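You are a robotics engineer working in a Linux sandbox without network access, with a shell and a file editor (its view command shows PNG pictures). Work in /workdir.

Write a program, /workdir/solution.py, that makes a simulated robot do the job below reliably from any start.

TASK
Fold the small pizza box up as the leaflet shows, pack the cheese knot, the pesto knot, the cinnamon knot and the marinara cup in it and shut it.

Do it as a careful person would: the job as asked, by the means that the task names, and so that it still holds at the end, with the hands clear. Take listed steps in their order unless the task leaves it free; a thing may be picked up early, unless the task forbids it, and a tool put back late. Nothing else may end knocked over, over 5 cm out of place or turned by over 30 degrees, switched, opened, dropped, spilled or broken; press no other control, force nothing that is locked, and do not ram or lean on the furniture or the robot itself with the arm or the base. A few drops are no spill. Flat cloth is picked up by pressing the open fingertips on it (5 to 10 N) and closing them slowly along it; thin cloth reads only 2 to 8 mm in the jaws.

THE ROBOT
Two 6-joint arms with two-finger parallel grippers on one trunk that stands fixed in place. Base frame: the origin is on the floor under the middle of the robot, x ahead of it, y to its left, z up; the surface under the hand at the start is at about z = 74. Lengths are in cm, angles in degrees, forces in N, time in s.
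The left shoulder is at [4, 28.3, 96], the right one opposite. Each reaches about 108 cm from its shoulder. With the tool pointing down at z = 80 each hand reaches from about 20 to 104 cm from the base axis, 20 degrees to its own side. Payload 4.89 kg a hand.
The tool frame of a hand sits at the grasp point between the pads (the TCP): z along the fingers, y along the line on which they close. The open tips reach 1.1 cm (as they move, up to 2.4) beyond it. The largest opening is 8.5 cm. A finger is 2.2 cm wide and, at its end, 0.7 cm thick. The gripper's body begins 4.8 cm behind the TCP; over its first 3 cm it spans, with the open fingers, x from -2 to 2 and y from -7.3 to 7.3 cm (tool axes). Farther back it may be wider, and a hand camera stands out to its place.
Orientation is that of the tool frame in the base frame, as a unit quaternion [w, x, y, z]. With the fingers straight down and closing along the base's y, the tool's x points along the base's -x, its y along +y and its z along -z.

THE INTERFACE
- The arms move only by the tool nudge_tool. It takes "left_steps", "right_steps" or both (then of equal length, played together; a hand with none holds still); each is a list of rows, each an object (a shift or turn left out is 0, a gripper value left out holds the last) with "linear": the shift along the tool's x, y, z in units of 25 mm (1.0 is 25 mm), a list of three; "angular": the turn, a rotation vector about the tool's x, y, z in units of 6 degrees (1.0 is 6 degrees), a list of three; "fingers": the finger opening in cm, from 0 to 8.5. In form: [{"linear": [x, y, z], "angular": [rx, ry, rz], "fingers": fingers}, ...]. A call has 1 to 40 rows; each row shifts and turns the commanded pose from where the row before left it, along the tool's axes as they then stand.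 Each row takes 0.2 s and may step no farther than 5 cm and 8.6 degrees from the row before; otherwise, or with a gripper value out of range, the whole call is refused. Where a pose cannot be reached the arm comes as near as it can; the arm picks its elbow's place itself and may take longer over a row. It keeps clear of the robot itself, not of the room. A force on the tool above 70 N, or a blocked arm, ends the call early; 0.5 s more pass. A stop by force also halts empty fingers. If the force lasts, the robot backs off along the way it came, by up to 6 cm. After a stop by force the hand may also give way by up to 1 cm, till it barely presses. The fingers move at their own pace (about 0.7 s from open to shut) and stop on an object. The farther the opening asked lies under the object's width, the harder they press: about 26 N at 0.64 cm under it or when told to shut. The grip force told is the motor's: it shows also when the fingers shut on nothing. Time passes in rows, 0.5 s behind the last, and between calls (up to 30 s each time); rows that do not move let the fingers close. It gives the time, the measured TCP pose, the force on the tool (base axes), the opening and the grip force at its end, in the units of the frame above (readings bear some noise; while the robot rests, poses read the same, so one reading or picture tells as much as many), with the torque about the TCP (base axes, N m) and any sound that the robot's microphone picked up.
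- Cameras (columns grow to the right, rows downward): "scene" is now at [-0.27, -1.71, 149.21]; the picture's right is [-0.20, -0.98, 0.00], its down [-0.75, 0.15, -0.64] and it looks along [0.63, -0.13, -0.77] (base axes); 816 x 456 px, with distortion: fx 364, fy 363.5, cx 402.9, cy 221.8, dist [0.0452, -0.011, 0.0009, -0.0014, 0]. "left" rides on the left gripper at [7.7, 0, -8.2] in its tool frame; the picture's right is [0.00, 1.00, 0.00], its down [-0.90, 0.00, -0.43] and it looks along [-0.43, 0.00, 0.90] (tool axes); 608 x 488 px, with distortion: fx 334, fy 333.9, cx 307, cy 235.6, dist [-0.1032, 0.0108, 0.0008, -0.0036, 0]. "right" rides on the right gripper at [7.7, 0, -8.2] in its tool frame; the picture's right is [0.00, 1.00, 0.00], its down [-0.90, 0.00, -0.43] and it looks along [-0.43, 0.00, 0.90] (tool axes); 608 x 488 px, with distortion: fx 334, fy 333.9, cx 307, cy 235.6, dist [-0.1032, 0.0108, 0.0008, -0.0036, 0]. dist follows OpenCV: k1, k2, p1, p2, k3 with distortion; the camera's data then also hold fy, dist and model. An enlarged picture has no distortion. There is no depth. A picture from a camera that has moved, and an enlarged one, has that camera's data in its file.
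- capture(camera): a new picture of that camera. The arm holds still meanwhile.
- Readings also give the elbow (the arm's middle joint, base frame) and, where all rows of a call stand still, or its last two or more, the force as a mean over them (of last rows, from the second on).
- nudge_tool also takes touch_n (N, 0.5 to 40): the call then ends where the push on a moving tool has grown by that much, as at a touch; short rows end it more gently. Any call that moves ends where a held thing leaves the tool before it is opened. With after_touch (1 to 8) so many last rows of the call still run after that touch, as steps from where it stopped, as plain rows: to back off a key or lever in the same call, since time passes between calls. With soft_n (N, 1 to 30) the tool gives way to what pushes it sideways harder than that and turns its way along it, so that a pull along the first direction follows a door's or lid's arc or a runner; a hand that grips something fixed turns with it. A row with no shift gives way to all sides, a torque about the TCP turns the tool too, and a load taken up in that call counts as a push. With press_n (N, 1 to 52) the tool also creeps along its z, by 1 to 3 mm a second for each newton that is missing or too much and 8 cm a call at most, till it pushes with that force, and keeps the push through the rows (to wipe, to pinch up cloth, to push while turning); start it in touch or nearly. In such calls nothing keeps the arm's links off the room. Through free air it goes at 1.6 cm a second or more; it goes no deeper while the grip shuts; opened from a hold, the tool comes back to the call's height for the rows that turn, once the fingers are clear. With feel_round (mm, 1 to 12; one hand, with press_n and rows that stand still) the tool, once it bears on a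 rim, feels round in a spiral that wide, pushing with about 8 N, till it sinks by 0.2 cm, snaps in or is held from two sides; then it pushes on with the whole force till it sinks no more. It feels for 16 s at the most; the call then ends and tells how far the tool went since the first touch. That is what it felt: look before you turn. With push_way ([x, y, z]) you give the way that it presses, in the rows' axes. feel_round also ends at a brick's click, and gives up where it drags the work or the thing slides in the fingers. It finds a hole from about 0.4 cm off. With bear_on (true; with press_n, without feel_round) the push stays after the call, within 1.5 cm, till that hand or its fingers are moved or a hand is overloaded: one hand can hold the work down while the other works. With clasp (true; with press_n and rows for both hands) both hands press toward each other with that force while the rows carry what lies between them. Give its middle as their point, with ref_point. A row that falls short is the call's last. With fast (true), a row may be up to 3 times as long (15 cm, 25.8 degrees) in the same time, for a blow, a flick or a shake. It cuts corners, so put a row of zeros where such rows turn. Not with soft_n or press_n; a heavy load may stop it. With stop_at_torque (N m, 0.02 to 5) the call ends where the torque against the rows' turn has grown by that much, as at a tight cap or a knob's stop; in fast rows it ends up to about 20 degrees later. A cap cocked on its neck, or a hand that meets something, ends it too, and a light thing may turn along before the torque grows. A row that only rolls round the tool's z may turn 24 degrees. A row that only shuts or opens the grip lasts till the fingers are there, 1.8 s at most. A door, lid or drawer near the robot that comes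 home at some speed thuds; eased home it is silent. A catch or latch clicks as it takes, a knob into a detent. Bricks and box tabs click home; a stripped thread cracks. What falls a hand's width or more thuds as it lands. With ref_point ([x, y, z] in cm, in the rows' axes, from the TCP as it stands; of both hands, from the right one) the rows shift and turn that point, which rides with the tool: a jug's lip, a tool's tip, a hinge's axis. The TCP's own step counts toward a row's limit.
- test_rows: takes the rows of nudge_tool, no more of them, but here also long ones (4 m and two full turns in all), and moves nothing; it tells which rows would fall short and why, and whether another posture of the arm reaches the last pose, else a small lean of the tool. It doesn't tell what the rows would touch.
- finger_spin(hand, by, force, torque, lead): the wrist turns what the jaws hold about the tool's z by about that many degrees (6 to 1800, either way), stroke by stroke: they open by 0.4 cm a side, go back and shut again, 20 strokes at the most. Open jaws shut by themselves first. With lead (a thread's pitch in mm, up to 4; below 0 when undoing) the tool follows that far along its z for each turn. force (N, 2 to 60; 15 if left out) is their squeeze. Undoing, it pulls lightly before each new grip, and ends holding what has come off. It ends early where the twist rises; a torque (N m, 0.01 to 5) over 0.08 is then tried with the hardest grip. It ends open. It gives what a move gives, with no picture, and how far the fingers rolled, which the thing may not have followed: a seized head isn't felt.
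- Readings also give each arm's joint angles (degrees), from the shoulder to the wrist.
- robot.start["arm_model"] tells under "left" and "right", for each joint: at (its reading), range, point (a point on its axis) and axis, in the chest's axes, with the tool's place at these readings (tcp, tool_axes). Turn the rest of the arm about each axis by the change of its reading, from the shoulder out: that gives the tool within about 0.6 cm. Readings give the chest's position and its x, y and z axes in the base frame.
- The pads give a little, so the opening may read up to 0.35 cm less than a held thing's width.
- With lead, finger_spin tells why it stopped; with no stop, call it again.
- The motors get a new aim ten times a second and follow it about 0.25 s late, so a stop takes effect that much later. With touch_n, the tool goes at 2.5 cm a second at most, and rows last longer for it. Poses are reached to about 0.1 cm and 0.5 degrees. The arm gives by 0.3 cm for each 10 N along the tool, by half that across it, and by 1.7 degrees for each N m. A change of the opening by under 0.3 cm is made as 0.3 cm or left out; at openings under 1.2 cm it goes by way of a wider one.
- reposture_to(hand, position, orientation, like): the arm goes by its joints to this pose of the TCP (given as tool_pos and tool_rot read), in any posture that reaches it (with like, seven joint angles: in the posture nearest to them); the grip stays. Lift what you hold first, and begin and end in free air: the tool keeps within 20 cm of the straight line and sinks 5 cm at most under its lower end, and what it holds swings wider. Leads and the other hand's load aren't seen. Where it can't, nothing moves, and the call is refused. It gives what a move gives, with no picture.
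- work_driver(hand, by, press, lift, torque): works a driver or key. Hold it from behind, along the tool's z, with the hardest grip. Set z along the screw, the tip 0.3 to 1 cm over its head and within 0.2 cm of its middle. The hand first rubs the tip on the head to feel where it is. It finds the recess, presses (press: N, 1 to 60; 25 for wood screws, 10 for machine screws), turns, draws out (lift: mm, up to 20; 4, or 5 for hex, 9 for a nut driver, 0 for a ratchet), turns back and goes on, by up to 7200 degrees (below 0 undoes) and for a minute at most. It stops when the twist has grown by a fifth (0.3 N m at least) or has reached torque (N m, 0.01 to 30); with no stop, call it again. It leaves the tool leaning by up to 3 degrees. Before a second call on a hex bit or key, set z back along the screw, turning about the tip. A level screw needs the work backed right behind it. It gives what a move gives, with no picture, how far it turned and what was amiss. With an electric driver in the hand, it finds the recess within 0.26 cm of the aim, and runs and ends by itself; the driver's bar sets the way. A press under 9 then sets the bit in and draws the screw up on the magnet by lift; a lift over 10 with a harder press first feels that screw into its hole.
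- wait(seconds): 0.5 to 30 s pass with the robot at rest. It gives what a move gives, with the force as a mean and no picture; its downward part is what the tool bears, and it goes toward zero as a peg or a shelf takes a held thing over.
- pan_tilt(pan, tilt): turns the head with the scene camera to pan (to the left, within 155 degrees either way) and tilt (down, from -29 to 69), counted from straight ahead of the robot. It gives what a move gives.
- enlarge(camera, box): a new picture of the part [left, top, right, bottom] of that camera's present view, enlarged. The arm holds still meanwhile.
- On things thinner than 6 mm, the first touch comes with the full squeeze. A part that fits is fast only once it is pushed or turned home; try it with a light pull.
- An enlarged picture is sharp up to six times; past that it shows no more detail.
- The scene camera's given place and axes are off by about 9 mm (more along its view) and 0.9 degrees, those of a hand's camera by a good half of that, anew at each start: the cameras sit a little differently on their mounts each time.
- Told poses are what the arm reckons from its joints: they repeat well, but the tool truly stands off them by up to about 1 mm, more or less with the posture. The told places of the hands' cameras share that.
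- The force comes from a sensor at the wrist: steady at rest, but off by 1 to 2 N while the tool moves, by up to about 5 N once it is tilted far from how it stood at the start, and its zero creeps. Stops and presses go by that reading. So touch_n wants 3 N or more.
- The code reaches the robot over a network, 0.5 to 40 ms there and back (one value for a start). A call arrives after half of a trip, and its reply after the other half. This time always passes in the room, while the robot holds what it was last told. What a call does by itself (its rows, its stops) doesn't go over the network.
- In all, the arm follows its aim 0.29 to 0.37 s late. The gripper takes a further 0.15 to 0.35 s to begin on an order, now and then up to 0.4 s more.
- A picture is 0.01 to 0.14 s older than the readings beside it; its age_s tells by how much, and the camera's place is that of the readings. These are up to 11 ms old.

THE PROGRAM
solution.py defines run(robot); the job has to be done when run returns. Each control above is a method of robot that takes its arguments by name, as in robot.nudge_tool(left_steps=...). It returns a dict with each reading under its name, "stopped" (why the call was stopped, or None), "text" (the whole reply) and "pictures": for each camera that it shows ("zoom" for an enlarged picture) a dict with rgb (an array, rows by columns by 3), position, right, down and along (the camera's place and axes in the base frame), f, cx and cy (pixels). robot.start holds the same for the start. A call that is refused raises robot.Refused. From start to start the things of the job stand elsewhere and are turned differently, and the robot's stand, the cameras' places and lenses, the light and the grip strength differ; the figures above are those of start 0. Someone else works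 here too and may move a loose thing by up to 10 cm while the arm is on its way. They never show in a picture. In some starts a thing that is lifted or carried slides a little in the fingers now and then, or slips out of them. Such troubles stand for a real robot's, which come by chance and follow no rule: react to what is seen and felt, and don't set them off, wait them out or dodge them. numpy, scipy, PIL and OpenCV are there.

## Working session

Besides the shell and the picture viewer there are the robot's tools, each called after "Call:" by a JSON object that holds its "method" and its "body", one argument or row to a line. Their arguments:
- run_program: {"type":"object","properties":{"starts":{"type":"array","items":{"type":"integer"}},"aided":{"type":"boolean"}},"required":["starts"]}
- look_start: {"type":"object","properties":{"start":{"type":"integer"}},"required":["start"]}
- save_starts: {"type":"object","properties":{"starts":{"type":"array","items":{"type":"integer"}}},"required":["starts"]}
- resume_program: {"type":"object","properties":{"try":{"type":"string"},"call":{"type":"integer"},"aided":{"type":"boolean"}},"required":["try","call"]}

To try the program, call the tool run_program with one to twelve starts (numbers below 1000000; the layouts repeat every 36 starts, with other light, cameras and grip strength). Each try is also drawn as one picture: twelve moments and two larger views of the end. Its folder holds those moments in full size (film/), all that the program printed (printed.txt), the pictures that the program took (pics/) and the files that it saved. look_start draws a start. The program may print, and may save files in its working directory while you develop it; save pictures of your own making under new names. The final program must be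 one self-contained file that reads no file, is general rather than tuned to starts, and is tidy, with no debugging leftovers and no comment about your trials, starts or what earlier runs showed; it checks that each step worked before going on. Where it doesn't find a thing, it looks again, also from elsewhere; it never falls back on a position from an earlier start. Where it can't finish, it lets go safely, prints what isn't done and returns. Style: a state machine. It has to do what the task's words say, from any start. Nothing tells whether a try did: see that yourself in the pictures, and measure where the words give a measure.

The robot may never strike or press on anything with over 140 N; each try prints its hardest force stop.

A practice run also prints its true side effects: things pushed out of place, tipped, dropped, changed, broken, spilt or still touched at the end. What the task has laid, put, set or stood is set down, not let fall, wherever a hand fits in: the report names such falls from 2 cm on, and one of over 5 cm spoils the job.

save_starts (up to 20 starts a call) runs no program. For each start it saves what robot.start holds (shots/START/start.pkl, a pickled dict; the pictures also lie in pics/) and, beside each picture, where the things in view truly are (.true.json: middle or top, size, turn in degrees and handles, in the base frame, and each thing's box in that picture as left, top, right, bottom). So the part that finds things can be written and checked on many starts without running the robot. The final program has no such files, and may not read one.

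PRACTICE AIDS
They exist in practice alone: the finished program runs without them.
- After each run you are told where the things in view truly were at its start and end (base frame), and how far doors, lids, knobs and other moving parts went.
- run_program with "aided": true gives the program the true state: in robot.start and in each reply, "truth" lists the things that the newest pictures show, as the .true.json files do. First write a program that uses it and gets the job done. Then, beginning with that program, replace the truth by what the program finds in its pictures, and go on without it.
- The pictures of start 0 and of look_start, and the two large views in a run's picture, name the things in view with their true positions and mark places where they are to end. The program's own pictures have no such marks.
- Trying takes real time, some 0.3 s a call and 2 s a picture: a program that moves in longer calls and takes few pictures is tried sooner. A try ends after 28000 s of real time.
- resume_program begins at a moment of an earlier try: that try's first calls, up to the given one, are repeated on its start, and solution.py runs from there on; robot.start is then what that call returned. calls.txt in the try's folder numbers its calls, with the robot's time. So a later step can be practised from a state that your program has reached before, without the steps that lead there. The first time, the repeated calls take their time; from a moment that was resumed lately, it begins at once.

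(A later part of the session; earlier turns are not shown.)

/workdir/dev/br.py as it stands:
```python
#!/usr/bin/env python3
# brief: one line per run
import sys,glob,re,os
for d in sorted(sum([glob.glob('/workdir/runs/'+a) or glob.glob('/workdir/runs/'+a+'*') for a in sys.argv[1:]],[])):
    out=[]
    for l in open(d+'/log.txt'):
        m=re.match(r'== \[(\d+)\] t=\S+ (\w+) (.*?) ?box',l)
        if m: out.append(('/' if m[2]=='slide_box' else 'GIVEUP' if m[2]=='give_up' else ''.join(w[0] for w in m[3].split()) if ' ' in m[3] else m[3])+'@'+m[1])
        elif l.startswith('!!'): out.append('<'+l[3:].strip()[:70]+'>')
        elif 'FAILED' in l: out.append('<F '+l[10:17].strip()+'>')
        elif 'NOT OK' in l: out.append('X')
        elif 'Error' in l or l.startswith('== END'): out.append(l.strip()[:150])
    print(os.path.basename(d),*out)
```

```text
truly, parts that move: small pizza box right side turns from 90 (shut) to 0 (open) degrees: 0 at the start, 0 to 156.4 on the way, 90.3 at the end; small pizza box right back ear turns from 90 (shut) to 0 (open) degrees: 0 at the start, -63.7 to 163.3 on the way, 92.2 at the end; small pizza box back wall turns from 90 (shut) to 0 (open) degrees: -0 at the start, -0.1 to 90.6 on the way, 89.3 at the end; small pizza box right front ear turns from 90 (shut) to 0 (open) degrees: -0 at the start, -63.8 to 160.4 on the way, 89.6 at the end; small pizza box front wall turns from 90 (shut) to 0 (open) degrees: -0 at the start, -0 to 90 on the way, 89.5 at the end; small pizza box wall top turns from 90 (shut) to 0 (open) degrees: -0 at the start, -0.1 to 97.2 on the way, 92.2 at the end; small pizza box left side turns from 90 (shut) to 0 (open) degrees: 0 at the start, 0 to 158.2 on the way, 90.9 at the end; small pizza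 box left back ear turns from 90 (shut) to 0 (open) degrees: 0 at the start, -69.6 to 167.6 on the way, 94.3 at the end

start 261: the program ran to its end; ended at 1249 s after 518 calls; force stops 1, the hardest at 70 N; side effects: none; picture: runs/065_start261/film.png
truly, at the start (base frame, cm): small pizza box middle [36.6, -57.8, 74.1], turned -178.0 degrees; cheese knot middle [49.4, -16.8, 75.7], turned 156.0 degrees; small pizza box inside top [36.6, -58.0, 74.3], turned -178.0 degrees; pesto knot middle [41.7, -13.3, 75.7], turned -154.0 degrees; cinnamon knot middle [45.9, -24.4, 75.7], turned -104.0 degrees; marinara cup middle [38.3, -21.0, 75.7], turned 156.0 degrees; order tray middle [43.8, -18.9, 74.6], turned 156.0 degrees; small pizza box left side middle [48.3, -57.4, 74.1], turned to 0.0 degrees (shut 90.0, open 0.0); small pizza box left back ear middle [48.7, -69.6, 74.1], turned to 0.0 degrees (shut 90.0, open 0.0); box leaflet middle [74.6, -59.9, 87.3], turned -96.0 degrees; small pizza box back wall middle [37.0, -70.1, 74.1], turned to -0.0 degrees (shut 90.0, open 0.0); small pizza box left front ear middle [47.8, -45.2, 74.1], turned to -0.0 degrees (shut 90.0, open 0.0); small pizza box left lid wing middle [48.2, -81.7, 74.1], turned to 0.0 degrees (shut 90.0, open 0.0); small pizza box front wall middle [36.1, -45.6, 74.1], turned to -0.0 degrees (shut 90.0, open 0.0); small pizza box lid middle [37.5, -81.8, 74.1], turned to 0.0 degrees (shut 90.0, open 0.0); small pizza box wall top middle [36.0, -42.7, 74.1], turned to -0.0 degrees (shut 90.0, open 0.0)
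truly, at the end (base frame, cm): small pizza box middle [41.1, -51.2, 74.1], turned 154.0 degrees; cheese knot middle [36.2, -53.0, 75.6], turned 156.0 degrees; small pizza box inside top [41.1, -51.3, 74.3], turned 154.0 degrees; pesto knot middle [42.6, -56.1, 75.6], turned -155.0 degrees; cinnamon knot middle [39.5, -46.9, 75.6], turned -107.0 degrees; marinara cup middle [45.3, -49.7, 75.6], turned 150.0 degrees; small pizza box wall top middle [45.2, -42.8, 79.2], turned to 93.0 degrees (shut 90.0, open 0.0); small pizza box front wall middle [45.4, -42.5, 76.7], turned to 89.5 degrees (shut 90.0, open 0.0); small pizza box lid middle [40.8, -51.8, 79.2], turned to 92.7 degrees (shut 90.0, open 0.0); small pizza box lid flap middle [44.9, -43.5, 77.0], turned to 87.1 degrees (shut 90.0, open 0.0); small pizza box inner wall middle [45.1, -43.1, 76.7], turned to 86.2 degrees (shut 90.0, open 0.0); small pizza box left lid wing middle [48.7, -55.3, 77.2], turned to 93.2 degrees (shut 90.0, open 0.0); small pizza box left side middle [49.3, -55.2, 76.7], turned to 90.4 degrees (shut 90.0, open 0.0); order tray middle [43.8, -18.9, 74.6], turned 156.0 degrees; small pizza box left back ear middle [42.7, -62.3, 76.7], turned to 90.9 degrees (shut 90.0, open 0.0); small pizza box back wall middle [36.8, -59.9, 76.7], turned to 87.7 degrees (shut 90.0, open 0.0)
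truly, parts that move: small pizza box left side turns from 90 (shut) to 0 (open) degrees: 0 at the start, 0 to 157.7 on the way, 90.4 at the end; small pizza box left back ear turns from 90 (shut) to 0 (open) degrees: 0 at the start, -68 to 162.1 on the way, 90.9 at the end; small pizza box back wall turns from 90 (shut) to 0 (open) degrees: -0 at the start, -2.1 to 90.5 on the way, 87.7 at the end; small pizza box left front ear turns from 90 (shut) to 0 (open) degrees: -0 at the start, -68.1 to 163.7 on the way, 89.6 at the end; small pizza box left lid wing turns from 90 (shut) to 0 (open) degrees: 0 at the start, 0 to 160.4 on the way, 93.2 at the end; small pizza box front wall turns from 90 (shut) to 0 (open) degrees: -0 at the start, -0.3 to 90.4 on the way, 89.5 at the end; small pizza box lid turns from 90 (shut) to 0 (open) degrees: 0 at the start, -0.3 to 92.7 on the way, 92.7 at the end; small pizza box wall top turns from 90 (shut) to 0 (open) degrees: -0 at the start, -0 to 97.5 on the way, 93 at the end

start 262: the program ran to its end; ended at 1123 s after 465 calls; force stops 0; side effects: none; picture: runs/065_start262/film.png
truly, at the start (base frame, cm): small pizza box middle [48.9, -48.4, 74.1], turned 162.0 degrees; cheese knot middle [38.2, -22.4, 75.7], turned 12.0 degrees; small pizza box inside top [48.8, -48.5, 74.3], turned 162.0 degrees; pesto knot middle [46.4, -20.6, 75.7], turned 62.0 degrees; cinnamon knot middle [36.4, -14.1, 75.7], turned 112.0 degrees; marinara cup middle [44.6, -12.4, 75.7], turned 12.0 degrees; order tray middle [41.4, -17.4, 74.6], turned 12.0 degrees; small pizza box right side middle [37.8, -44.7, 74.1], turned to 0.0 degrees (shut 90.0, open 0.0); small pizza box right back ear middle [34.0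, -56.3, 74.1], turned to 0.0 degrees (shut 90.0, open 0.0); small pizza box back wall middle [45.1, -60.0, 74.1], turned to -0.0 degrees (shut 90.0, open 0.0); small pizza box right front ear middle [41.6, -33.1, 74.1], turned to -0.0 degrees (shut 90.0, open 0.0); small pizza box front wall middle [52.7, -36.7, 74.1], turned to -0.0 degrees (shut 90.0, open 0.0); small pizza box left side middle [60.0, -52.0, 74.1], turned to 0.0 degrees (shut 90.0, open 0.0); small pizza box inner wall middle [54.5, -31.3, 74.1], turned to 0.0 degrees (shut 90.0, open 0.0); small pizza box wall top middle [53.6, -34.0, 74.1], turned to -0.0 degrees (shut 90.0, open 0.0); small pizza box left back ear middle [56.2, -63.6, 74.1], turned to 0.0 degrees (shut 90.0, open 0.0)
truly, at the end (base frame, cm): small pizza box middle [45.1, -46.9, 74.1], turned -154.0 degrees; cheese knot middle [43.7, -51.7, 75.6], turned 2.0 degrees; small pizza box inside top [45.2, -47.1, 74.3], turned -154.0 degrees; pesto knot middle [49.7, -48.7, 75.6], turned 53.0 degrees; cinnamon knot middle [40.9, -45.4, 75.6], turned 104.0 degrees; marinara cup middle [46.9, -42.5, 75.6], turned 24.0 degrees; small pizza box wall top middle [41.0, -38.5, 79.2], turned to 92.9 degrees (shut 90.0, open 0.0); small pizza box front wall middle [40.8, -38.2, 76.7], turned to 89.5 degrees (shut 90.0, open 0.0); small pizza box lid flap middle [41.3, -39.3, 77.1], turned to 87.5 degrees (shut 90.0, open 0.0); small pizza box inner wall middle [41.2, -38.9, 76.7], turned to 86.3 degrees (shut 90.0, open 0.0); small pizza box lid middle [45.4, -47.5, 79.2], turned to 92.2 degrees (shut 90.0, open 0.0); small pizza box left lid wing middle [53.0, -43.4, 77.2], turned to 92.7 degrees (shut 90.0, open 0.0); order tray middle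 [41.4, -17.4, 74.6], turned 12.0 degrees; small pizza box left side middle [53.3, -42.9, 76.7], turned to 90.5 degrees (shut 90.0, open 0.0); small pizza box left back ear middle [54.8, -52.3, 76.7], turned to 93.6 degrees (shut 90.0, open 0.0); small pizza box back wall middle [49.4, -55.7, 76.7], turned to 87.9 degrees (shut 90.0, open 0.0)
truly, parts that move: small pizza box right side turns from 90 (shut) to 0 (open) degrees: 0 at the start, 0 to 159 on the way, 90.3 at the end; small pizza box right back ear turns from 90 (shut) to 0 (open) degrees: 0 at the start, -72.2 to 163.4 on the way, 92.1 at the end; small pizza box back wall turns from 90 (shut) to 0 (open) degrees: -0 at the start, -2.2 to 90.6 on the way, 87.9 at the end; small pizza box right front ear turns from 90 (shut) to 0 (open) degrees: -0 at the start, -72.2 to 164.7 on the way, 89.6 at the end; small pizza box front wall turns from 90 (shut) to 0 (open) degrees: -0 at the start, -0.1 to 90.1 on the way, 89.5 at the end; small pizza box left side turns from 90 (shut) to 0 (open) degrees: 0 at the start, 0 to 158.8 on the way, 90.5 at the end; small pizza box inner wall turns from 90 (shut) to 0 (open) degrees: 0 at the start, 0 to 108.1 on the way, 86.3 at the end; small pizza box wall top turns from 90 (shut) to 0 (open) degrees: -0 at the start, -0.1 to 97.5 on the way, 92.9 at the end

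start 269: the program ran to its end; ended at 1169 s after 487 calls; force stops 0; side effects: none; picture: runs/065_start269/film.png
truly, at the start (base frame, cm): small pizza box middle [44.5, -56.4, 74.1], turned 164.0 degrees; cheese knot middle [34.1, -27.2, 75.7], turned 17.0 degrees; small pizza box inside top [44.4, -56.6, 74.3], turned 164.0 degrees; pesto knot middle [42.1, -24.8, 75.7], turned 67.0 degrees; cinnamon knot middle [31.6, -19.2, 75.7], turned 117.0 degrees; marinara cup middle [39.6, -16.7, 75.7], turned 17.0 degrees; small pizza box back wall middle [41.0, -68.1, 74.1], turned to -0.0 degrees (shut 90.0, open 0.0); small pizza box left side middle [55.7, -59.7, 74.1], turned to 0.0 degrees (shut 90.0, open 0.0); small pizza box left back ear middle [52.2, -71.4, 74.1], turned to 0.0 degrees (shut 90.0, open 0.0); small pizza box right side middle [33.2, -53.1, 74.1], turned to 0.0 degrees (shut 90.0, open 0.0); small pizza box front wall middle [47.9, -44.7, 74.1], turned to -0.0 degrees (shut 90.0, open 0.0); small pizza box right back ear middle [29.8, -64.8, 74.1], turned to 0.0 degrees (shut 90.0, open 0.0); small pizza box left front ear middle [59.1, -48.0, 74.1], turned to -0.0 degrees (shut 90.0, open 0.0); small pizza box wall top middle [48.7, -41.9, 74.1], turned to -0.0 degrees (shut 90.0, open 0.0); small pizza box lid middle [37.7, -79.3, 74.1], turned to 0.0 degrees (shut 90.0, open 0.0); small pizza box left lid wing middle [47.9, -82.7, 74.1], turned to 0.0 degrees (shut 90.0, open 0.0)
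truly, at the end (base frame, cm): small pizza box middle [46.1, -51.0, 74.1], turned -157.0 degrees; cheese knot middle [44.3, -55.7, 75.6], turned 24.0 degrees; small pizza box inside top [46.2, -51.2, 74.3], turned -157.0 degrees; pesto knot middle [50.7, -52.8, 75.6], turned 71.0 degrees; cinnamon knot middle [41.8, -49.3, 75.6], turned 124.0 degrees; marinara cup middle [48.1, -46.7, 75.6], turned 13.0 degrees; small pizza box wall top middle [42.4, -42.4, 79.2], turned to 93.0 degrees (shut 90.0, open 0.0); small pizza box front wall middle [42.3, -42.1, 76.7], turned to 89.5 degrees (shut 90.0, open 0.0); small pizza box inner wall middle [42.6, -42.8, 76.7], turned to 86.2 degrees (shut 90.0, open 0.0); small pizza box lid flap middle [42.8, -43.1, 76.5], turned to 86.3 degrees (shut 90.0, open 0.0); small pizza box lid middle [46.4, -51.6, 78.9], turned to 93.6 degrees (shut 90.0, open 0.0); order tray middle [36.8, -22.0, 74.6], turned 17.0 degrees; small pizza box left lid wing middle [54.3, -47.9, 76.9], turned to 89.8 degrees (shut 90.0, open 0.0); small pizza box left side middle [54.5, -47.4, 76.7], turned to 90.2 degrees (shut 90.0, open 0.0); small pizza box left back ear middle [55.5, -56.9, 76.7], turned to 93.6 degrees (shut 90.0, open 0.0); small pizza box back wall middle [49.9, -60.0, 76.7], turned to 88.5 degrees (shut 90.0, open 0.0)
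truly, parts that move: small pizza box back wall turns from 90 (shut) to 0 (open) degrees: -0 at the start, -1.4 to 90.6 on the way, 88.5 at the end; small pizza box left side turns from 90 (shut) to 0 (open) degrees: 0 at the start, 0 to 157.8 on the way, 90.2 at the end; small pizza box left back ear turns from 90 (shut) to 0 (open) degrees: 0 at the start, -68.4 to 166.4 on the way, 93.6 at the end; small pizza box right side turns from 90 (shut) to 0 (open) degrees: 0 at the start, 0 to 156.9 on the way, 90.5 at the end; small pizza box front wall turns from 90 (shut) to 0 (open) degrees: -0 at the start, -0 to 90.5 on the way, 89.5 at the end; small pizza box right back ear turns from 90 (shut) to 0 (open) degrees: 0 at the start, -65.2 to 165.3 on the way, 93.3 at the end; small pizza box left front ear turns from 90 (shut) to 0 (open) degrees: -0 at the start, -68.4 to 161.4 on the way, 89.6 at the end; small pizza box wall top turns from 90 (shut) to 0 (open) degrees: -0 at the start, -0.1 to 98.2 on the way, 93 at the end

start 282: the program ran to its end; ended at 1149 s after 480 calls; force stops 0; side effects: none; picture: runs/065_start282/film.png
truly, at the start (base frame, cm): small pizza box middle [44.9, -64.5, 74.1], turned -171.0 degrees; cheese knot middle [41.7, -21.6, 75.7], turned 33.0 degrees; small pizza box inside top [44.9, -64.7, 74.3], turned -171.0 degrees; pesto knot middle [48.8, -17.0, 75.7], turned 83.0 degrees; cinnamon knot middle [37.1, -14.5, 75.7], turned 133.0 degrees; marinara cup middle [44.2, -10.0, 75.7], turned 33.0 degrees; small pizza box left side middle [56.5, -62.7, 74.1], turned to 0.0 degrees (shut 90.0, open 0.0); small pizza box left front ear middle [54.5, -50.6, 74.1], turned to -0.0 degrees (shut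 90.0, open 0.0); small pizza box front wall middle [43.0, -52.4, 74.1], turned to -0.0 degrees (shut 90.0, open 0.0); small pizza box wall top middle [42.5, -49.6, 74.1], turned to -0.0 degrees (shut 90.0, open 0.0); small pizza box left back ear middle [58.3, -74.7, 74.1], turned to 0.0 degrees (shut 90.0, open 0.0); small pizza box inner wall middle [42.1, -46.8, 74.1], turned to -0.0 degrees (shut 90.0, open 0.0); box leaflet middle [77.1, -52.2, 87.3], turned -103.0 degrees; order tray middle [42.9, -15.8, 74.6], turned 33.0 degrees; small pizza box back wall middle [46.8, -76.6, 74.1], turned to -0.0 degrees (shut 90.0, open 0.0); small pizza box right side middle [33.3, -66.3, 74.1], turned to 0.0 degrees (shut 90.0, open 0.0)
truly, at the end (base frame, cm): small pizza box middle [50.9, -48.9, 74.1], turned 161.0 degrees; cheese knot middle [46.6, -51.4, 75.6], turned 48.0 degrees; small pizza box inside top [50.8, -49.0, 74.3], turned 161.0 degrees; pesto knot middle [53.1, -53.5, 75.6], turned 99.0 degrees; cinnamon knot middle [48.8, -44.9, 75.6], turned 127.0 degrees; marinara cup middle [55.2, -47.0, 75.6], turned 29.0 degrees; small pizza box wall top middle [53.9, -40.0, 79.2], turned to 93.4 degrees (shut 90.0, open 0.0); small pizza box front wall middle [54.0, -39.7, 76.7], turned to 89.5 degrees (shut 90.0, open 0.0); small pizza box inner wall middle [53.8, -40.4, 76.7], turned to 85.8 degrees (shut 90.0, open 0.0); small pizza box lid flap middle [53.6, -40.8, 76.5], turned to 86.0 degrees (shut 90.0, open 0.0); small pizza box lid middle [50.7, -49.5, 78.9], turned to 93.9 degrees (shut 90.0, open 0.0); small pizza box left lid wing middle [58.9, -52.0, 76.9], turned to 91.5 degrees (shut 90.0, open 0.0); small pizza box left side middle [59.5,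 -51.8, 76.7], turned to 89.9 degrees (shut 90.0, open 0.0); small pizza box left back ear middle [53.8, -59.6, 76.7], turned to 91.5 degrees (shut 90.0, open 0.0); small pizza box back wall middle [47.7, -58.1, 76.7], turned to 88.2 degrees (shut 90.0, open 0.0); small pizza box right lid wing middle [42.6, -46.4, 76.9], turned to 92.1 degrees (shut 90.0, open 0.0)
truly, parts that move: small pizza box left side turns from 90 (shut) to 0 (open) degrees: 0 at the start, 0 to 157 on the way, 89.9 at the end; small pizza box left front ear turns from 90 (shut) to 0 (open) degrees: -0 at the start, -65.7 to 165.8 on the way, 89.6 at the end; small pizza box front wall turns from 90 (shut) to 0 (open) degrees: -0 at the start, -0 to 89.9 on the way, 89.5 at the end; small pizza box wall top turns from 90 (shut) to 0 (open) degrees: -0 at the start, -0 to 97.4 on the way, 93.4 at the end; small pizza box left back ear turns from 90 (shut) to 0 (open) degrees: 0 at the start, -65.7 to 162.4 on the way, 91.5 at the end; small pizza box inner wall turns from 90 (shut) to 0 (open) degrees: -0 at the start, -0 to 107 on the way, 85.8 at the end; small pizza box back wall turns from 90 (shut) to 0 (open) degrees: -0 at the start, -2.3 to 90.5 on the way, 88.2 at the end; small pizza box right side turns from 90 (shut) to 0 (open) degrees: 0 at the start, 0 to 159.7 on the way, 90.5 at the end

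start 283: the program ran to its end; ended at 1187 s after 501 calls; force stops 1, the hardest at 70 N; side effects: none; picture: runs/065_start283/film.png
truly, at the start (base frame, cm): small pizza box middle [39.2, -57.2, 74.1], turned 158.0 degrees; cheese knot middle [57.3, -19.5, 75.7], turned 101.0 degrees; small pizza box inside top [39.1, -57.4, 74.3], turned 158.0 degrees; pesto knot middle [55.8, -11.2, 75.7], turned 151.0 degrees; cinnamon knot middle [49.1, -21.1, 75.7], turned -159.0 degrees; marinara cup middle [47.5, -12.8, 75.7], turned 101.0 degrees; small pizza box left side middle [50.0, -61.7, 74.1], turned to -0.0 degrees (shut 90.0, open 0.0); small pizza box left front ear middle [54.7, -50.3, 74.1], turned to -0.0 degrees (shut 90.0, open 0.0); small pizza box left back ear middle [45.4, -72.9, 74.1], turned to 0.0 degrees (shut 90.0, open 0.0); small pizza box front wall middle [43.9, -45.9, 74.1], turned to -0.0 degrees (shut 90.0, open 0.0); small pizza box back wall middle [34.6, -68.5, 74.1], turned to -0.0 degrees (shut 90.0, open 0.0); small pizza box wall top middle [45.0, -43.2, 74.1], turned to -0.0 degrees (shut 90.0, open 0.0); order tray middle [52.4, -16.1, 74.6], turned 101.0 degrees; box leaflet middle [76.9, -57.7, 87.3], turned -99.0 degrees; small pizza box inner wall middle [46.0, -40.6, 74.1], turned to 0.0 degrees (shut 90.0, open 0.0); small pizza box right side middle [28.4, -52.8, 74.1], turned to 0.0 degrees (shut 90.0, open 0.0)
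truly, at the end (base frame, cm): small pizza box middle [43.2, -51.1, 74.1], turned 162.0 degrees; cheese knot middle [39.0, -53.5, 75.6], turned 94.0 degrees; small pizza box inside top [43.2, -51.2, 74.3], turned 162.0 degrees; pesto knot middle [45.3, -55.6, 75.6], turned 145.0 degrees; cinnamon knot middle [40.9, -46.8, 75.6], turned -165.0 degrees; marinara cup middle [47.3, -49.1, 75.6], turned 90.0 degrees; small pizza box wall top middle [46.1, -42.2, 79.2], turned to 92.9 degrees (shut 90.0, open 0.0); small pizza box front wall middle [46.2, -41.9, 76.7], turned to 89.5 degrees (shut 90.0, open 0.0); small pizza box lid flap middle [45.8, -42.9, 77.0], turned to 87.4 degrees (shut 90.0, open 0.0); small pizza box inner wall middle [46.0, -42.5, 76.7], turned to 86.3 degrees (shut 90.0, open 0.0); small pizza box lid middle [43.0, -51.7, 79.2], turned to 92.4 degrees (shut 90.0, open 0.0); small pizza box left lid wing middle [51.3, -54.0, 77.2], turned to 93.6 degrees (shut 90.0, open 0.0); small pizza box left side middle [51.9, -53.9, 76.7], turned to 90.8 degrees (shut 90.0, open 0.0); small pizza box left back ear middle [46.3, -61.7, 76.7], turned to 93.5 degrees (shut 90.0, open 0.0); order tray middle [52.4, -16.1, 74.6], turned 101.0 degrees; small pizza box back wall middle [40.2, -60.3, 76.7], turned to 87.9 degrees (shut 90.0, open 0.0)
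truly, parts that move: small pizza box left side turns from 90 (shut) to 0 (open) degrees: -0 at the start, -0 to 158.1 on the way, 90.8 at the end; small pizza box left front ear turns from 90 (shut) to 0 (open) degrees: -0 at the start, -69.2 to 167.4 on the way, 89.6 at the end; small pizza box left back ear turns from 90 (shut) to 0 (open) degrees: 0 at the start, -69.1 to 166.5 on the way, 93.5 at the end; small pizza box front wall turns from 90 (shut) to 0 (open) degrees: -0 at the start, -1 to 90.5 on the way, 89.5 at the end; small pizza box back wall turns from 90 (shut) to 0 (open) degrees: -0 at the start, -0.4 to 90.6 on the way, 87.9 at the end; small pizza box wall top turns from 90 (shut) to 0 (open) degrees: -0 at the start, -0.1 to 97.4 on the way, 92.9 at the end; small pizza box inner wall turns from 90 (shut) to 0 (open) degrees: 0 at the start, 0 to 105.7 on the way, 86.3 at the end; small pizza box right side turns from 90 (shut) to 0 (open) degrees: 0 at the start, 0 to 159.5 on the way, 91.3 at the end

start 256: the program ran to its end; ended at 1101 s after 463 calls; force stops 0; side effects: none; picture: runs/065_start256/film.png
truly, at the start (base frame, cm): small pizza box middle [79.4, -19.2, 74.1], turned 178.0 degrees; cheese knot middle [72.0, 12.1, 75.7], turned 6.0 degrees; small pizza box inside top [79.4, -19.3, 74.3], turned 178.0 degrees; pesto knot middle [80.4, 12.9, 75.7], turned 56.0 degrees; cinnamon knot middle [71.2, 20.5, 75.7], turned 106.0 degrees; marinara cup middle [79.6, 21.3, 75.7], turned 6.0 degrees; order tray middle [75.8, 16.7, 74.6], turned 6.0 degrees; small pizza box right back ear middle [67.3, -31.0, 74.1], turned to 0.0 degrees (shut 90.0, open 0.0); small pizza box right lid wing middle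 [67.9, -43.1, 74.1], turned to 0.0 degrees (shut 90.0, open 0.0); small pizza box back wall middle [79.0, -31.4, 74.1], turned to -0.0 degrees (shut 90.0, open 0.0); small pizza box right side middle [67.7, -18.8, 74.1], turned to 0.0 degrees (shut 90.0, open 0.0); small pizza box lid middle [78.7, -43.1, 74.1], turned to 0.0 degrees (shut 90.0, open 0.0); small pizza box inner wall middle [79.9, -1.2, 74.1], turned to -0.0 degrees (shut 90.0, open 0.0); small pizza box right front ear middle [68.1, -6.6, 74.1], turned to -0.0 degrees (shut 90.0, open 0.0); small pizza box lid flap middle [78.3, -54.3, 74.1], turned to 0.0 degrees (shut 90.0, open 0.0); small pizza box left back ear middle [90.7, -31.7, 74.1], turned to 0.0 degrees (shut 90.0, open 0.0)
truly, at the end (base frame, cm): small pizza box middle [73.9, -9.7, 74.1], turned 154.0 degrees; cheese knot middle [69.5, -11.7, 75.6], turned -3.0 degrees; small pizza box inside top [73.8, -9.8, 74.3], turned 154.0 degrees; pesto knot middle [75.5, -14.4, 75.6], turned 46.0 degrees; cinnamon knot middle [72.4, -5.4, 75.6], turned 97.0 degrees; marinara cup middle [78.5, -8.2, 75.6], turned -4.0 degrees; small pizza box wall top middle [77.9, -1.2, 79.2], turned to 93.3 degrees (shut 90.0, open 0.0); small pizza box front wall middle [78.1, -0.9, 76.7], turned to 89.5 degrees (shut 90.0, open 0.0); small pizza box inner wall middle [77.8, -1.6, 76.7], turned to 85.9 degrees (shut 90.0, open 0.0); small pizza box lid flap middle [77.6, -2.0, 76.5], turned to 85.8 degrees (shut 90.0, open 0.0); small pizza box lid middle [73.6, -10.3, 78.9], turned to 94.0 degrees (shut 90.0, open 0.0); order tray middle [75.8, 16.7, 74.6], turned 6.0 degrees; small pizza box right lid wing middle [65.9, -6.3, 76.9], turned to 91.1 degrees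 (shut 90.0, open 0.0); small pizza box right side middle [65.7, -5.7, 76.7], turned to 90.1 degrees (shut 90.0, open 0.0); small pizza box right back ear middle [64.3, -15.2, 76.7], turned to 93.4 degrees (shut 90.0, open 0.0); small pizza box back wall middle [69.7, -18.5, 76.7], turned to 88.1 degrees (shut 90.0, open 0.0)
truly, parts that move: small pizza box right back ear turns from 90 (shut) to 0 (open) degrees: 0 at the start, -68 to 165.5 on the way, 93.4 at the end; small pizza box right lid wing turns from 90 (shut) to 0 (open) degrees: 0 at the start, 0 to 157.2 on the way, 91.1 at the end; small pizza box back wall turns from 90 (shut) to 0 (open) degrees: -0 at the start, -1.7 to 90.6 on the way, 88.1 at the end; small pizza box right side turns from 90 (shut) to 0 (open) degrees: 0 at the start, 0 to 157.7 on the way, 90.1 at the end; small pizza box lid turns from 90 (shut) to 0 (open) degrees: 0 at the start, 0 to 94 on the way, 94 at the end; small pizza box inner wall turns from 90 (shut) to 0 (open) degrees: -0 at the start, -0 to 102.8 on the way, 85.9 at the end; small pizza box right front ear turns from 90 (shut) to 0 (open) degrees: -0 at the start, -68.1 to 165.6 on the way, 89.6 at the end; small pizza box lid flap turns from 90 (shut) to 0 (open) degrees: 0 at the start, 0 to 118.6 on the way, 85.8 at the end

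start 257: the program ran to its end; ended at 1119 s after 474 calls; force stops 0; side effects: none; picture: runs/065_start257/film.png
truly, at the start (base frame, cm): small pizza box middle [78.0, -23.2, 74.1], turned 166.0 degrees; cheese knot middle [82.9, 13.7, 75.7], turned -44.0 degrees; small pizza box inside top [77.9, -23.4, 74.3], turned 166.0 degrees; pesto knot middle [89.0, 7.9, 75.7], turned 6.0 degrees; cinnamon knot middle [88.7, 19.8, 75.7], turned 56.0 degrees; marinara cup middle [94.8, 14.0, 75.7], turned -44.0 degrees; small pizza box right back ear middle [63.7, -32.2, 74.1], turned to 0.0 degrees (shut 90.0, open 0.0); small pizza box right lid wing middle [61.7, -44.2, 74.1], turned to 0.0 degrees (shut 90.0, open 0.0); small pizza box back wall middle [75.0, -35.1, 74.1], turned to -0.0 degrees (shut 90.0, open 0.0); small pizza box lid middle [72.2, -46.5, 74.1], turned to 0.0 degrees (shut 90.0, open 0.0); small pizza box right side middle [66.6, -20.4, 74.1], turned to 0.0 degrees (shut 90.0, open 0.0); small pizza box lid flap middle [69.5, -57.4, 74.1], turned to 0.0 degrees (shut 90.0, open 0.0); small pizza box left back ear middle [86.4, -37.9, 74.1], turned to 0.0 degrees (shut 90.0, open 0.0); small pizza box left lid wing middle [82.5, -49.4, 74.1], turned to 0.0 degrees (shut 90.0, open 0.0); small pizza box left side middle [89.3, -26.1, 74.1], turned to 0.0 degrees (shut 90.0, open 0.0); small pizza box right front ear middle [69.5, -8.5, 74.1], turned to -0.0 degrees (shut 90.0, open 0.0)
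truly, at the end (base frame, cm): small pizza box middle [78.7, -8.4, 74.1], turned 161.0 degrees; cheese knot middle [74.4, -10.5, 75.6], turned -40.0 degrees; small pizza box inside top [78.7, -8.6, 74.3], turned 161.0 degrees; pesto knot middle [80.9, -12.7, 75.6], turned 8.0 degrees; cinnamon knot middle [76.8, -4.0, 75.6], turned 59.0 degrees; marinara cup middle [83.0, -6.4, 75.6], turned -39.0 degrees; small pizza box wall top middle [81.8, 0.4, 79.2], turned to 90.9 degrees (shut 90.0, open 0.0); small pizza box front wall middle [81.9, 0.7, 76.7], turned to 89.4 degrees (shut 90.0, open 0.0); order tray middle [88.8, 13.9, 74.6], turned -44.0 degrees; small pizza box lid flap middle [81.5, -0.3, 77.1], turned to 87.6 degrees (shut 90.0, open 0.0); small pizza box inner wall middle [81.7, 0.1, 76.7], turned to 88.3 degrees (shut 90.0, open 0.0); small pizza box lid middle [78.5, -9.0, 79.2], turned to 92.1 degrees (shut 90.0, open 0.0); small pizza box right lid wing middle [70.4, -5.9, 77.2], turned to 90.5 degrees (shut 90.0, open 0.0); small pizza box right side middle [70.1, -5.4, 76.7], turned to 90.0 degrees (shut 90.0, open 0.0); small pizza box right back ear middle [69.8, -15.0, 76.7], turned to 92.7 degrees (shut 90.0, open 0.0); small pizza box back wall middle [75.5, -17.6, 76.7], turned to 87.9 degrees (shut 90.0, open 0.0)
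truly, parts that move: small pizza box right back ear turns from 90 (shut) to 0 (open) degrees: 0 at the start, -64.6 to 164.4 on the way, 92.7 at the end; small pizza box right lid wing turns from 90 (shut) to 0 (open) degrees: 0 at the start, 0 to 156.3 on the way, 90.5 at the end; small pizza box back wall turns from 90 (shut) to 0 (open) degrees: -0 at the start, -0.2 to 90.6 on the way, 87.9 at the end; small pizza box lid turns from 90 (shut) to 0 (open) degrees: 0 at the start, -1.4 to 92.1 on the way, 92.1 at the end; small pizza box right side turns from 90 (shut) to 0 (open) degrees: 0 at the start, 0 to 156.7 on the way, 90 at the end; small pizza box lid flap turns from 90 (shut) to 0 (open) degrees: 0 at the start, 0 to 122 on the way, 87.6 at the end; small pizza box left back ear turns from 90 (shut) to 0 (open) degrees: 0 at the start, -68.8 to 166.1 on the way, 92.8 at the end; small pizza box left lid wing turns from 90 (shut) to 0 (open) degrees: 0 at the start, 0 to 157.6 on the way, 91.4 at the end

start 281: the program ran to its end; ended at 1070 s after 453 calls; force stops 0; side effects: none; picture: runs/065_start281/film.png
truly, at the start (base frame, cm): small pizza box middle [86.1, -20.6, 74.1], turned 43.0 degrees; cheese knot middle [37.8, 20.0, 75.7], turned -51.0 degrees; small pizza box inside top [86.0, -20.5, 74.3], turned 43.0 degrees; pesto knot middle [43.1, 13.5, 75.7], turned -1.0 degrees; cinnamon knot middle [44.4, 25.3, 75.7], turned 49.0 degrees; marinara cup middle [49.6, 18.8, 75.7], turned -51.0 degrees; small pizza box left back ear middle [69.3, -19.7, 74.1], turned to 0.0 degrees (shut 90.0, open 0.0); small pizza box left lid wing middle [61.7, -10.2, 74.1], turned to 0.0 degrees (shut 90.0, open 0.0);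 small pizza box back wall middle [77.8, -11.7, 74.1], turned to -0.0 degrees (shut 90.0, open 0.0); small pizza box lid middle [69.8, -3.1, 74.1], turned to 0.0 degrees (shut 90.0, open 0.0); small pizza box left side middle [77.5, -28.6, 74.1], turned to 0.0 degrees (shut 90.0, open 0.0); order tray middle [43.7, 19.4, 74.6], turned -51.0 degrees; small pizza box lid flap middle [62.1, 5.1, 74.1], turned to 0.0 degrees (shut 90.0, open 0.0); small pizza box right lid wing middle [77.4, 4.4, 74.1], turned to 0.0 degrees (shut 90.0, open 0.0); small pizza box right back ear middle [86.4, -3.8, 74.1], turned to 0.0 degrees (shut 90.0, open 0.0); small pizza box left front ear middle [85.9, -37.6, 74.1], turned to -0.0 degrees (shut 90.0, open 0.0)
truly, at the end (base frame, cm): small pizza box inside top [65.8, 6.3, 74.3], turned -153.0 degrees; small pizza box lid middle [66.0, 5.9, 78.9], turned to 93.4 degrees (shut 90.0, open 0.0); small pizza box wall top middle [61.5, 14.8, 79.3], turned to 90.2 degrees (shut 90.0, open 0.0); small pizza box right lid wing middle [58.2, 2.2, 76.9], turned to 91.6 degrees (shut 90.0, open 0.0); small pizza box right side middle [57.6, 2.3, 76.7], turned to 90.1 degrees (shut 90.0, open 0.0); small pizza box back wall middle [70.1, -2.2, 76.7], turned to 88.6 degrees (shut 90.0, open 0.0); small pizza box inner wall middle [61.7, 14.5, 76.7], turned to 89.0 degrees (shut 90.0, open 0.0); small pizza box lid flap middle [61.9, 14.1, 76.5], turned to 86.6 degrees (shut 90.0, open 0.0); small pizza box front wall middle [61.3, 15.1, 76.7], turned to 89.4 degrees (shut 90.0, open 0.0); small pizza box left lid wing middle [73.7, 10.1, 76.9], turned to 89.1 degrees (shut 90.0, open 0.0); small pizza box left side middle [73.9, 10.6, 76.7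], turned to 89.6 degrees (shut 90.0, open 0.0); order tray middle [43.7, 19.4, 74.6], turned -51.0 degrees; box leaflet middle [94.9, 14.5, 87.3], turned -36.0 degrees
truly, parts that move: small pizza box left back ear turns from 90 (shut) to 0 (open) degrees: 0 at the start, -61.3 to 163.3 on the way, 92.1 at the end; small pizza box left lid wing turns from 90 (shut) to 0 (open) degrees: 0 at the start, 0 to 153.9 on the way, 89.1 at the end; small pizza box back wall turns from 90 (shut) to 0 (open) degrees: -0 at the start, -0.3 to 90.6 on the way, 88.6 at the end; small pizza box lid turns from 90 (shut) to 0 (open) degrees: 0 at the start, -1.4 to 93.4 on the way, 93.4 at the end; small pizza box left side turns from 90 (shut) to 0 (open) degrees: 0 at the start, 0 to 155.7 on the way, 89.6 at the end; small pizza box lid flap turns from 90 (shut) to 0 (open) degrees: 0 at the start, 0 to 121 on the way, 86.6 at the end; small pizza box right lid wing turns from 90 (shut) to 0 (open) degrees: 0 at the start, 0 to 158 on the way, 91.6 at the end; small pizza box right back ear turns from 90 (shut) to 0 (open) degrees: 0 at the start, -59.7 to 165.9 on the way, 93.5 at the end

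start 290: the program ran to its end; ended at 1159 s after 497 calls; force stops 1, the hardest at 70 N; side effects: none; picture: runs/065_start290/film.png
truly, at the start (base frame, cm): small pizza box middle [48.3, -68.1, 74.1], turned -137.0 degrees; cheese knot middle [53.9, -9.1, 75.7], turned -138.0 degrees; small pizza box inside top [48.4, -68.2, 74.3], turned -137.0 degrees; pesto knot middle [47.7, -14.8, 75.7], turned -88.0 degrees; cinnamon knot middle [59.5, -15.4, 75.7], turned -38.0 degrees; marinara cup middle [53.3, -21.0, 75.7], turned -138.0 degrees; small pizza box inner wall middle [36.1, -55.0, 74.1], turned to -0.0 degrees (shut 90.0, open 0.0); small pizza box wall top middle [38.0, -57.0, 74.1], turned to -0.0 degrees (shut 90.0, open 0.0); small pizza box front wall middle [40.0, -59.2, 74.1], turned to -0.0 degrees (shut 90.0, open 0.0); small pizza box left front ear middle [48.5, -51.2, 74.1], turned to -0.0 degrees (shut 90.0, open 0.0); small pizza box right front ear middle [31.4, -67.1, 74.1], turned to -0.0 degrees (shut 90.0, open 0.0); order tray middle [53.6, -15.1, 74.6], turned -138.0 degrees; small pizza box left side middle [56.9, -60.2, 74.1], turned to 0.0 degrees (shut 90.0, open 0.0); small pizza box right side middle [39.7, -76.1, 74.1], turned to 0.0 degrees (shut 90.0, open 0.0); small pizza box back wall middle [56.6, -77.1, 74.1], turned to -0.0 degrees (shut 90.0, open 0.0); small pizza box left back ear middle [65.2, -69.1, 74.1], turned to 0.0 degrees (shut 90.0, open 0.0)
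truly, at the end (base frame, cm): small pizza box middle [48.0, -42.5, 74.1], turned 147.0 degrees; cheese knot middle [42.9, -43.6, 75.6], turned -145.0 degrees; small pizza box inside top [47.9, -42.7, 74.3], turned 147.0 degrees; pesto knot middle [48.5, -47.3, 75.6], turned -96.0 degrees; cinnamon knot middle [46.8, -37.8, 75.6], turned -46.0 degrees; marinara cup middle [52.6, -41.7, 75.6], turned -128.0 degrees; small pizza box wall top middle [53.1, -34.7, 79.2], turned to 93.2 degrees (shut 90.0, open 0.0); small pizza box front wall middle [53.3, -34.4, 76.7], turned to 89.5 degrees (shut 90.0, open 0.0); small pizza box inner wall middle [52.9, -35.0, 76.7], turned to 86.0 degrees (shut 90.0, open 0.0); small pizza box lid flap middle [52.7, -35.4, 76.5], turned to 86.1 degrees (shut 90.0, open 0.0); small pizza box lid middle [47.6, -43.1, 78.9], turned to 93.8 degrees (shut 90.0, open 0.0); order tray middle [53.6, -15.1, 74.6], turned -138.0 degrees; small pizza box right lid wing middle [40.6, -38.1, 76.9], turned to 92.4 degrees (shut 90.0, open 0.0); small pizza box right side middle [40.3, -37.5, 76.7], turned to 90.3 degrees (shut 90.0, open 0.0); small pizza box right back ear middle [37.7, -46.8, 76.7], turned to 92.6 degrees (shut 90.0, open 0.0); small pizza box back wall middle [42.6, -50.7, 76.7], turned to 88.3 degrees (shut 90.0, open 0.0)
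truly, parts that move: small pizza box inner wall turns from 90 (shut) to 0 (open) degrees: -0 at the start, -0 to 100.1 on the way, 86 at the end; small pizza box wall top turns from 90 (shut) to 0 (open) degrees: -0 at the start, -0.2 to 97.3 on the way, 93.2 at the end; small pizza box front wall turns from 90 (shut) to 0 (open) degrees: -0 at the start, -0 to 90.2 on the way, 89.5 at the end; small pizza box left front ear turns from 90 (shut) to 0 (open) degrees: -0 at the start, -69.2 to 160.8 on the way, 89.6 at the end; small pizza box right front ear turns from 90 (shut) to 0 (open) degrees: -0 at the start, -69 to 167.3 on the way, 89.6 at the end; small pizza box left side turns from 90 (shut) to 0 (open) degrees: 0 at the start, 0 to 158.2 on the way, 90 at the end; small pizza box right side turns from 90 (shut) to 0 (open) degrees: 0 at the start, 0 to 158 on the way, 90.3 at the end; small pizza box back wall turns from 90 (shut) to 0 (open) degrees: -0 at the start, -2.5 to 90.6 on the way, 88.3 at the end
```

```bash
cd /workdir; python3 dev/br.py 065 | cut -c1-260; for s in 261 283 290; do echo "--- $s"; n=$(grep -n "passed its limit" runs/065_start$s/log.txt | head -1 | cut -d: -f1); grep "^==" <(head -$n runs/065_start$s/log.txt) | tail -1; sed -n "$((n-4)),$((n+3))p" runs/065_start$s/log.txt | cut -c1-270; done; grep "!!" runs/065_*/log.txt | cut -c1-160
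```

```text
065_start254 /@20 ls@31 rs@54 /@80 lfe@89 lbe@106 rfe@123 rbe@140 /@157 fw@167 iw@189 flap@227 rw@251 lw@276 <fold panel: stopped in row 7 (left hand): the arm was blocked; the com> lw@288 <fold panel: stopped in row 6 (left hand): the arm was blocked; the com
065_start255 /@21 ls@32 /@56 rs@66 rfe@90 rbe@107 /@125 lfe@135 lbe@152 fw@169 iw@192 rw@230 flap@256 <fold panel: an arm fell short of its pose> flap@280 /@305 lw@314 /@338 lift@348 raise@365 ck@380 pk@405 ck@427 mc@459 shut@475 == END t=1149.8 calls 497 cpu 
065_start256 rs@22 /@47 ls@56 lfe@79 rbe@96 rfe@114 lbe@131 fw@149 /@172 iw@184 lw@223 rw@248 flap@272 lift@296 /@315 raise@325 ck@341 pk@368 ck@399 mc@424 shut@441 == END t=1100.7 calls 463 cpu 20 [ 73.9  -9.7 154. ] FW=90 WT=93 IW=86 LID=94 FLAP=86 RS=90 RW=
065_start257 rs@23 /@49 ls@58 rfe@86 lfe@104 rbe@122 /@140 lbe@150 fw@167 iw@197 rw@235 flap@259 /@283 lw@295 lift@323 raise@340 ck@356 pk@382 ck@404 mc@435 shut@452 == END t=1118.6 calls 474 cpu 20 [ 78.7  -8.4 161. ] FW=89 WT=91 IW=88 LID=92 FLAP=88 RS=90 RW
065_start259 rs@27 ls@53 rbe@79 rfe@97 lbe@114 /@132 lfe@143 fw@160 iw@184 rw@221 flap@245 /@269 lw@278 lift@303 /@323 raise@333 ck@349 pk@383 ck@409 mc@439 shut@454 == END t=1102.0 calls 476 cpu 20 [  44.6  -47.9 -152. ] FW=90 WT=92 IW=87 LID=93 FLAP=87 RFE=9
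065_start261 ls@24 /@48 rs@58 rfe@83 /@100 lfe@109 lbe@126 rbe@143 /@161 fw@171 /@195 iw@206 rw@245 /@269 lw@279 <fold panel: stopped in row 4 (right hand): the force on the tool passe> lw@299 /@323 flap@332 /@356 lift@366 raise@383 ck@398 pk@424 ck@452 mc@481
065_start262 ls@27 /@55 rs@64 rfe@88 lbe@105 lfe@123 rbe@140 /@158 fw@167 /@193 iw@203 flap@240 lw@264 rw@292 /@316 lift@326 raise@343 ck@359 pk@384 ck@403 mc@428 shut@443 == END t=1123.5 calls 465 cpu 21 [  45.1  -46.9 -154. ] FW=90 WT=93 IW=86 LID=92 FLAP=88
065_start269 ls@27 /@52 rs@62 rbe@87 lbe@105 /@123 lfe@132 rfe@149 /@166 fw@175 /@202 iw@212 rw@249 flap@277 /@302 lw@312 /@336 lift@346 raise@363 ck@378 pk@406 ck@424 mc@450 shut@465 == END t=1169.0 calls 487 cpu 23 [  46.1  -51.  -157. ] FW=90 WT=93 IW=86 LI
065_start281 ls@24 /@50 rs@61 rbe@86 lbe@103 lfe@120 rfe@138 fw@156 iw@180 lw@218 flap@243 /@267 rw@279 lift@305 raise@323 ck@338 pk@362 ck@389 mc@415 shut@430 == END t=1070.4 calls 453 cpu 18 [  65.7    6.5 -153. ] FW=89 WT=90 IW=89 BW=89 LID=93 FLAP=87 RS=90
065_start282 /@21 ls@32 /@56 rs@66 rbe@91 rfe@109 /@126 lfe@135 lbe@152 /@170 fw@180 /@204 iw@214 rw@252 flap@276 /@300 lw@309 /@334 lift@344 raise@361 ck@376 pk@398 ck@419 mc@442 shut@458 == END t=1149.2 calls 480 cpu 22 [ 50.9 -48.9 161. ] FW=90 WT=93 IW=86 
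065_start283 ls@29 /@54 rs@64 rfe@90 /@107 lfe@117 lbe@134 rbe@151 fw@170 iw@194 flap@231 rw@256 /@281 lw@291 <fold panel: stopped in row 5 (right hand): the force on the tool passe> lw@313 /@338 lift@348 raise@365 ck@380 pk@408 ck@435 mc@463 shut@479 == END t
065_start290 /@20 ls@31 rs@56 /@80 rfe@89 rbe@106 lbe@123 lfe@140 /@157 fw@168 iw@196 flap@234 rw@258 /@286 lw@295 <fold panel: stopped in row 4 (right hand): the force on the tool passe> lw@317 /@343 lift@354 raise@371 ck@387 pk@415 ck@437 mc@460 shut@475 == 
--- 261
== [279] t=689.1 fold_panel left wing box [  50.79  -72.92 -359.11]
  [292] t=721.3 r n4 tip [-13.62  25.5    0.05] F [-24.08  -3.37   6.7 ] op 0.0 gf 21.1 | [ 51.8 -72.7   2. ] RW=93 RBE=92 LS=90 LBE=92
  [293] t=724.2 r n11 tip [-13.35  25.49   2.28] F [-22.33  -1.2    5.8 ] op 0.0 gf 20.4 | [ 52.1 -72.6   2. ] RW=93 RBE=92 LS=90 LW=31 LBE=92
  [294] t=725.7 r n4 tip [-14.9   25.49   0.17] F [-0.  -0.1  0.2] op 0.0 gf 23.6 | [ 52.1 -72.6   2. ] RW=93 RBE=92 LS=90 LW=10 LBE=92
  [295] t=727.0 r n3 tip [-13.87  25.5    0.03] F [-13.87  -2.79   1.9 ] op 0.0 gf 20.5 | [ 52.1 -72.6   2. ] RW=93 RBE=92 LS=90 LW=10 LBE=92
  [296] t=728.2 r n40 tip [-13.77  24.42   0.04] F [-1.18  1.03  3.3 ] op 0.0 gf 21.5 stopped in row 4 (right hand): the force on the tool passed its limit at 70 N (the readings are from after the stop); the commanded pose is now the me | [ 52.5 -72.7   3. ] RW=93 RBE=9
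!! fold panel: stopped in row 4 (right hand): the force on the tool passed its limit at 70 N (the readings are from after the stop); the commanded pose is now the measured one
  [297] t=730.2 l n7 tip [ 2.94 36.27 12.19] F [ 2.6  -0.16 -1.8 ] op 0.0 gf 25.0 | [ 52.6 -72.7   3. ] RW=93 RBE=92 LS=90 LW=11 LBE=92
  [298] t=732.1 r n6 tip [-13.66  24.36  12.  ] F [ 0.2 -0.1 -0.7] op 0.0 gf 23.5 | [ 52.6 -72.7   3. ] RW=93 RBE=92 LS=90 LW=11 LBE=92
--- 283
== [291] t=716.2 fold_panel left wing box [ 51.34 -73.15  -2.76]
  [306] t=750.2 r n3 tip [-13.31  25.52   0.04] F [-26.1   -2.77   8.3 ] op 0.0 gf 11.8 | [ 52.8 -73.   -1. ] FLAP=69 RW=92 RBE=93 LS=91 LBE=94
  [307] t=753.1 r n11 tip [-13.4   25.52   2.24] F [-23.63  -2.16   8.1 ] op 0.0 gf 11.9 | [ 53.  -72.9  -1. ] FLAP=69 RW=92 RBE=93 LS=91 LW=31 LBE=94
  [308] t=754.6 r n4 tip [-14.87  25.56   0.16] F [0.07 0.6  1.7 ] op 0.0 gf 17.4 | [ 53.  -72.9  -1. ] FLAP=69 RW=92 RBE=93 LS=91 LW=10 LBE=94
  [309] t=755.9 r n3 tip [-13.92  25.56   0.03] F [-16.07  -0.92   3.  ] op 0.0 gf 12.1 | [ 53.  -72.9  -1. ] FLAP=69 RW=92 RBE=93 LS=91 LW=9 LBE=94
  [310] t=757.4 r n40 tip [-13.61  22.99   0.01] F [-1.46  1.34  4.8 ] op 0.0 gf 17.2 stopped in row 5 (right hand): the force on the tool passed its limit at 70 N (the readings are from after the stop); the commanded pose is now the me | [ 54.  -73.2   1. ] FLAP=69 RW=
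!! fold panel: stopped in row 5 (right hand): the force on the tool passed its limit at 70 N (the readings are from after the stop); the commanded pose is now the measured one
  [311] t=759.4 l n7 tip [ 2.8  36.36 12.25] F [-0.57 -0.63 -1.2 ] op 0.0 gf 16.0 | [ 54.1 -73.2   1. ] FLAP=69 RW=92 RBE=93 LS=91 LW=10 LBE=94
  [312] t=761.3 r n6 tip [-13.55  22.85  12.01] F [-0.21  0.29  0.8 ] op 0.0 gf 17.2 | [ 54.1 -73.2   1. ] FLAP=69 RW=92 RBE=93 LS=91 LW=10 LBE=94
--- 290
== [295] t=715.7 fold_panel left wing box [  50.8   -76.51 -357.63]
  [309] t=743.2 r n3 tip [-13.3   25.47   0.05] F [-24.84  -5.14   4.7 ] op 0.0 gf 26.3 | [ 52.1 -76.2   3. ] FLAP=69 RS=90 RW=92 RBE=93 LS=90 LBE=93
  [310] t=746.0 r n11 tip [-12.64  25.52   2.29] F [-0.5  -0.08 -0.3 ] op 0.0 gf 28.9 | [ 52.2 -76.2   3. ] FLAP=69 RS=90 RW=92 RBE=93 LS=90 LW=4 LBE=93
  [311] t=747.5 r n4 tip [-14.96  25.57   0.26] F [ 0.27 -0.61  0.4 ] op 0.0 gf 28.7 | [ 52.2 -76.2   3. ] FLAP=69 RS=90 RW=92 RBE=93 LS=90 LW=4 LBE=93
  [312] t=748.5 r n2 tip [-14.54  25.48   0.03] F [-1.1  -0.05  5.1 ] op 0.0 gf 28.7 | [ 52.2 -76.2   3. ] FLAP=69 RS=90 RW=92 RBE=93 LS=90 LW=4 LBE=93
  [313] t=749.8 r n14 tip [-14.23  25.4    0.01] F [ 0.96 -0.84  5.5 ] op 0.0 gf 29.3 stopped in row 4 (right hand): the force on the tool passed its limit at 70 N (the readings are from after the stop); the commanded pose is now the me | [ 52.2 -76.2   3. ] FLAP=69 RS=
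!! fold panel: stopped in row 4 (right hand): the force on the tool passed its limit at 70 N (the readings are from after the stop); the commanded pose is now the measured one
  [314] t=751.8 l n7 tip [ 2.61 36.36 12.17] F [-0.29  0.31  0.6 ] op 0.0 gf 28.0 | [ 52.2 -76.2   3. ] FLAP=69 RS=90 RW=92 RBE=93 LS=90 LW=4 LBE=93
  [315] t=753.7 r n6 tip [-14.26  25.44  11.97] F [-0.05 -1.1  -0.9 ] op 0.0 gf 29.0 | [ 52.2 -76.2   3. ] FLAP=69 RS=90 RW=92 RBE=93 LS=90 LW=4 LBE=93
runs/065_start254/log.txt:!! fold panel: stopped in row 7 (left hand): the arm was blocked; the commanded pose is now the measured one
runs/065_start254/log.txt:!! fold panel: stopped in row 6 (left hand): the arm was blocked; the commanded pose is now the measured one
runs/065_start255/log.txt:!! fold panel: an arm fell short of its pose
runs/065_start261/log.txt:!! fold panel: stopped in row 4 (right hand): the force on the tool passed its limit at 70 N (the readings are from after the stop); t
runs/065_start283/log.txt:!! fold panel: stopped in row 5 (right hand): the force on the tool passed its limit at 70 N (the readings are from after the stop); t
runs/065_start290/log.txt:!! fold panel: stopped in row 4 (right hand): the force on the tool passed its limit at 70 N (the readings are from after the stop); t
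```

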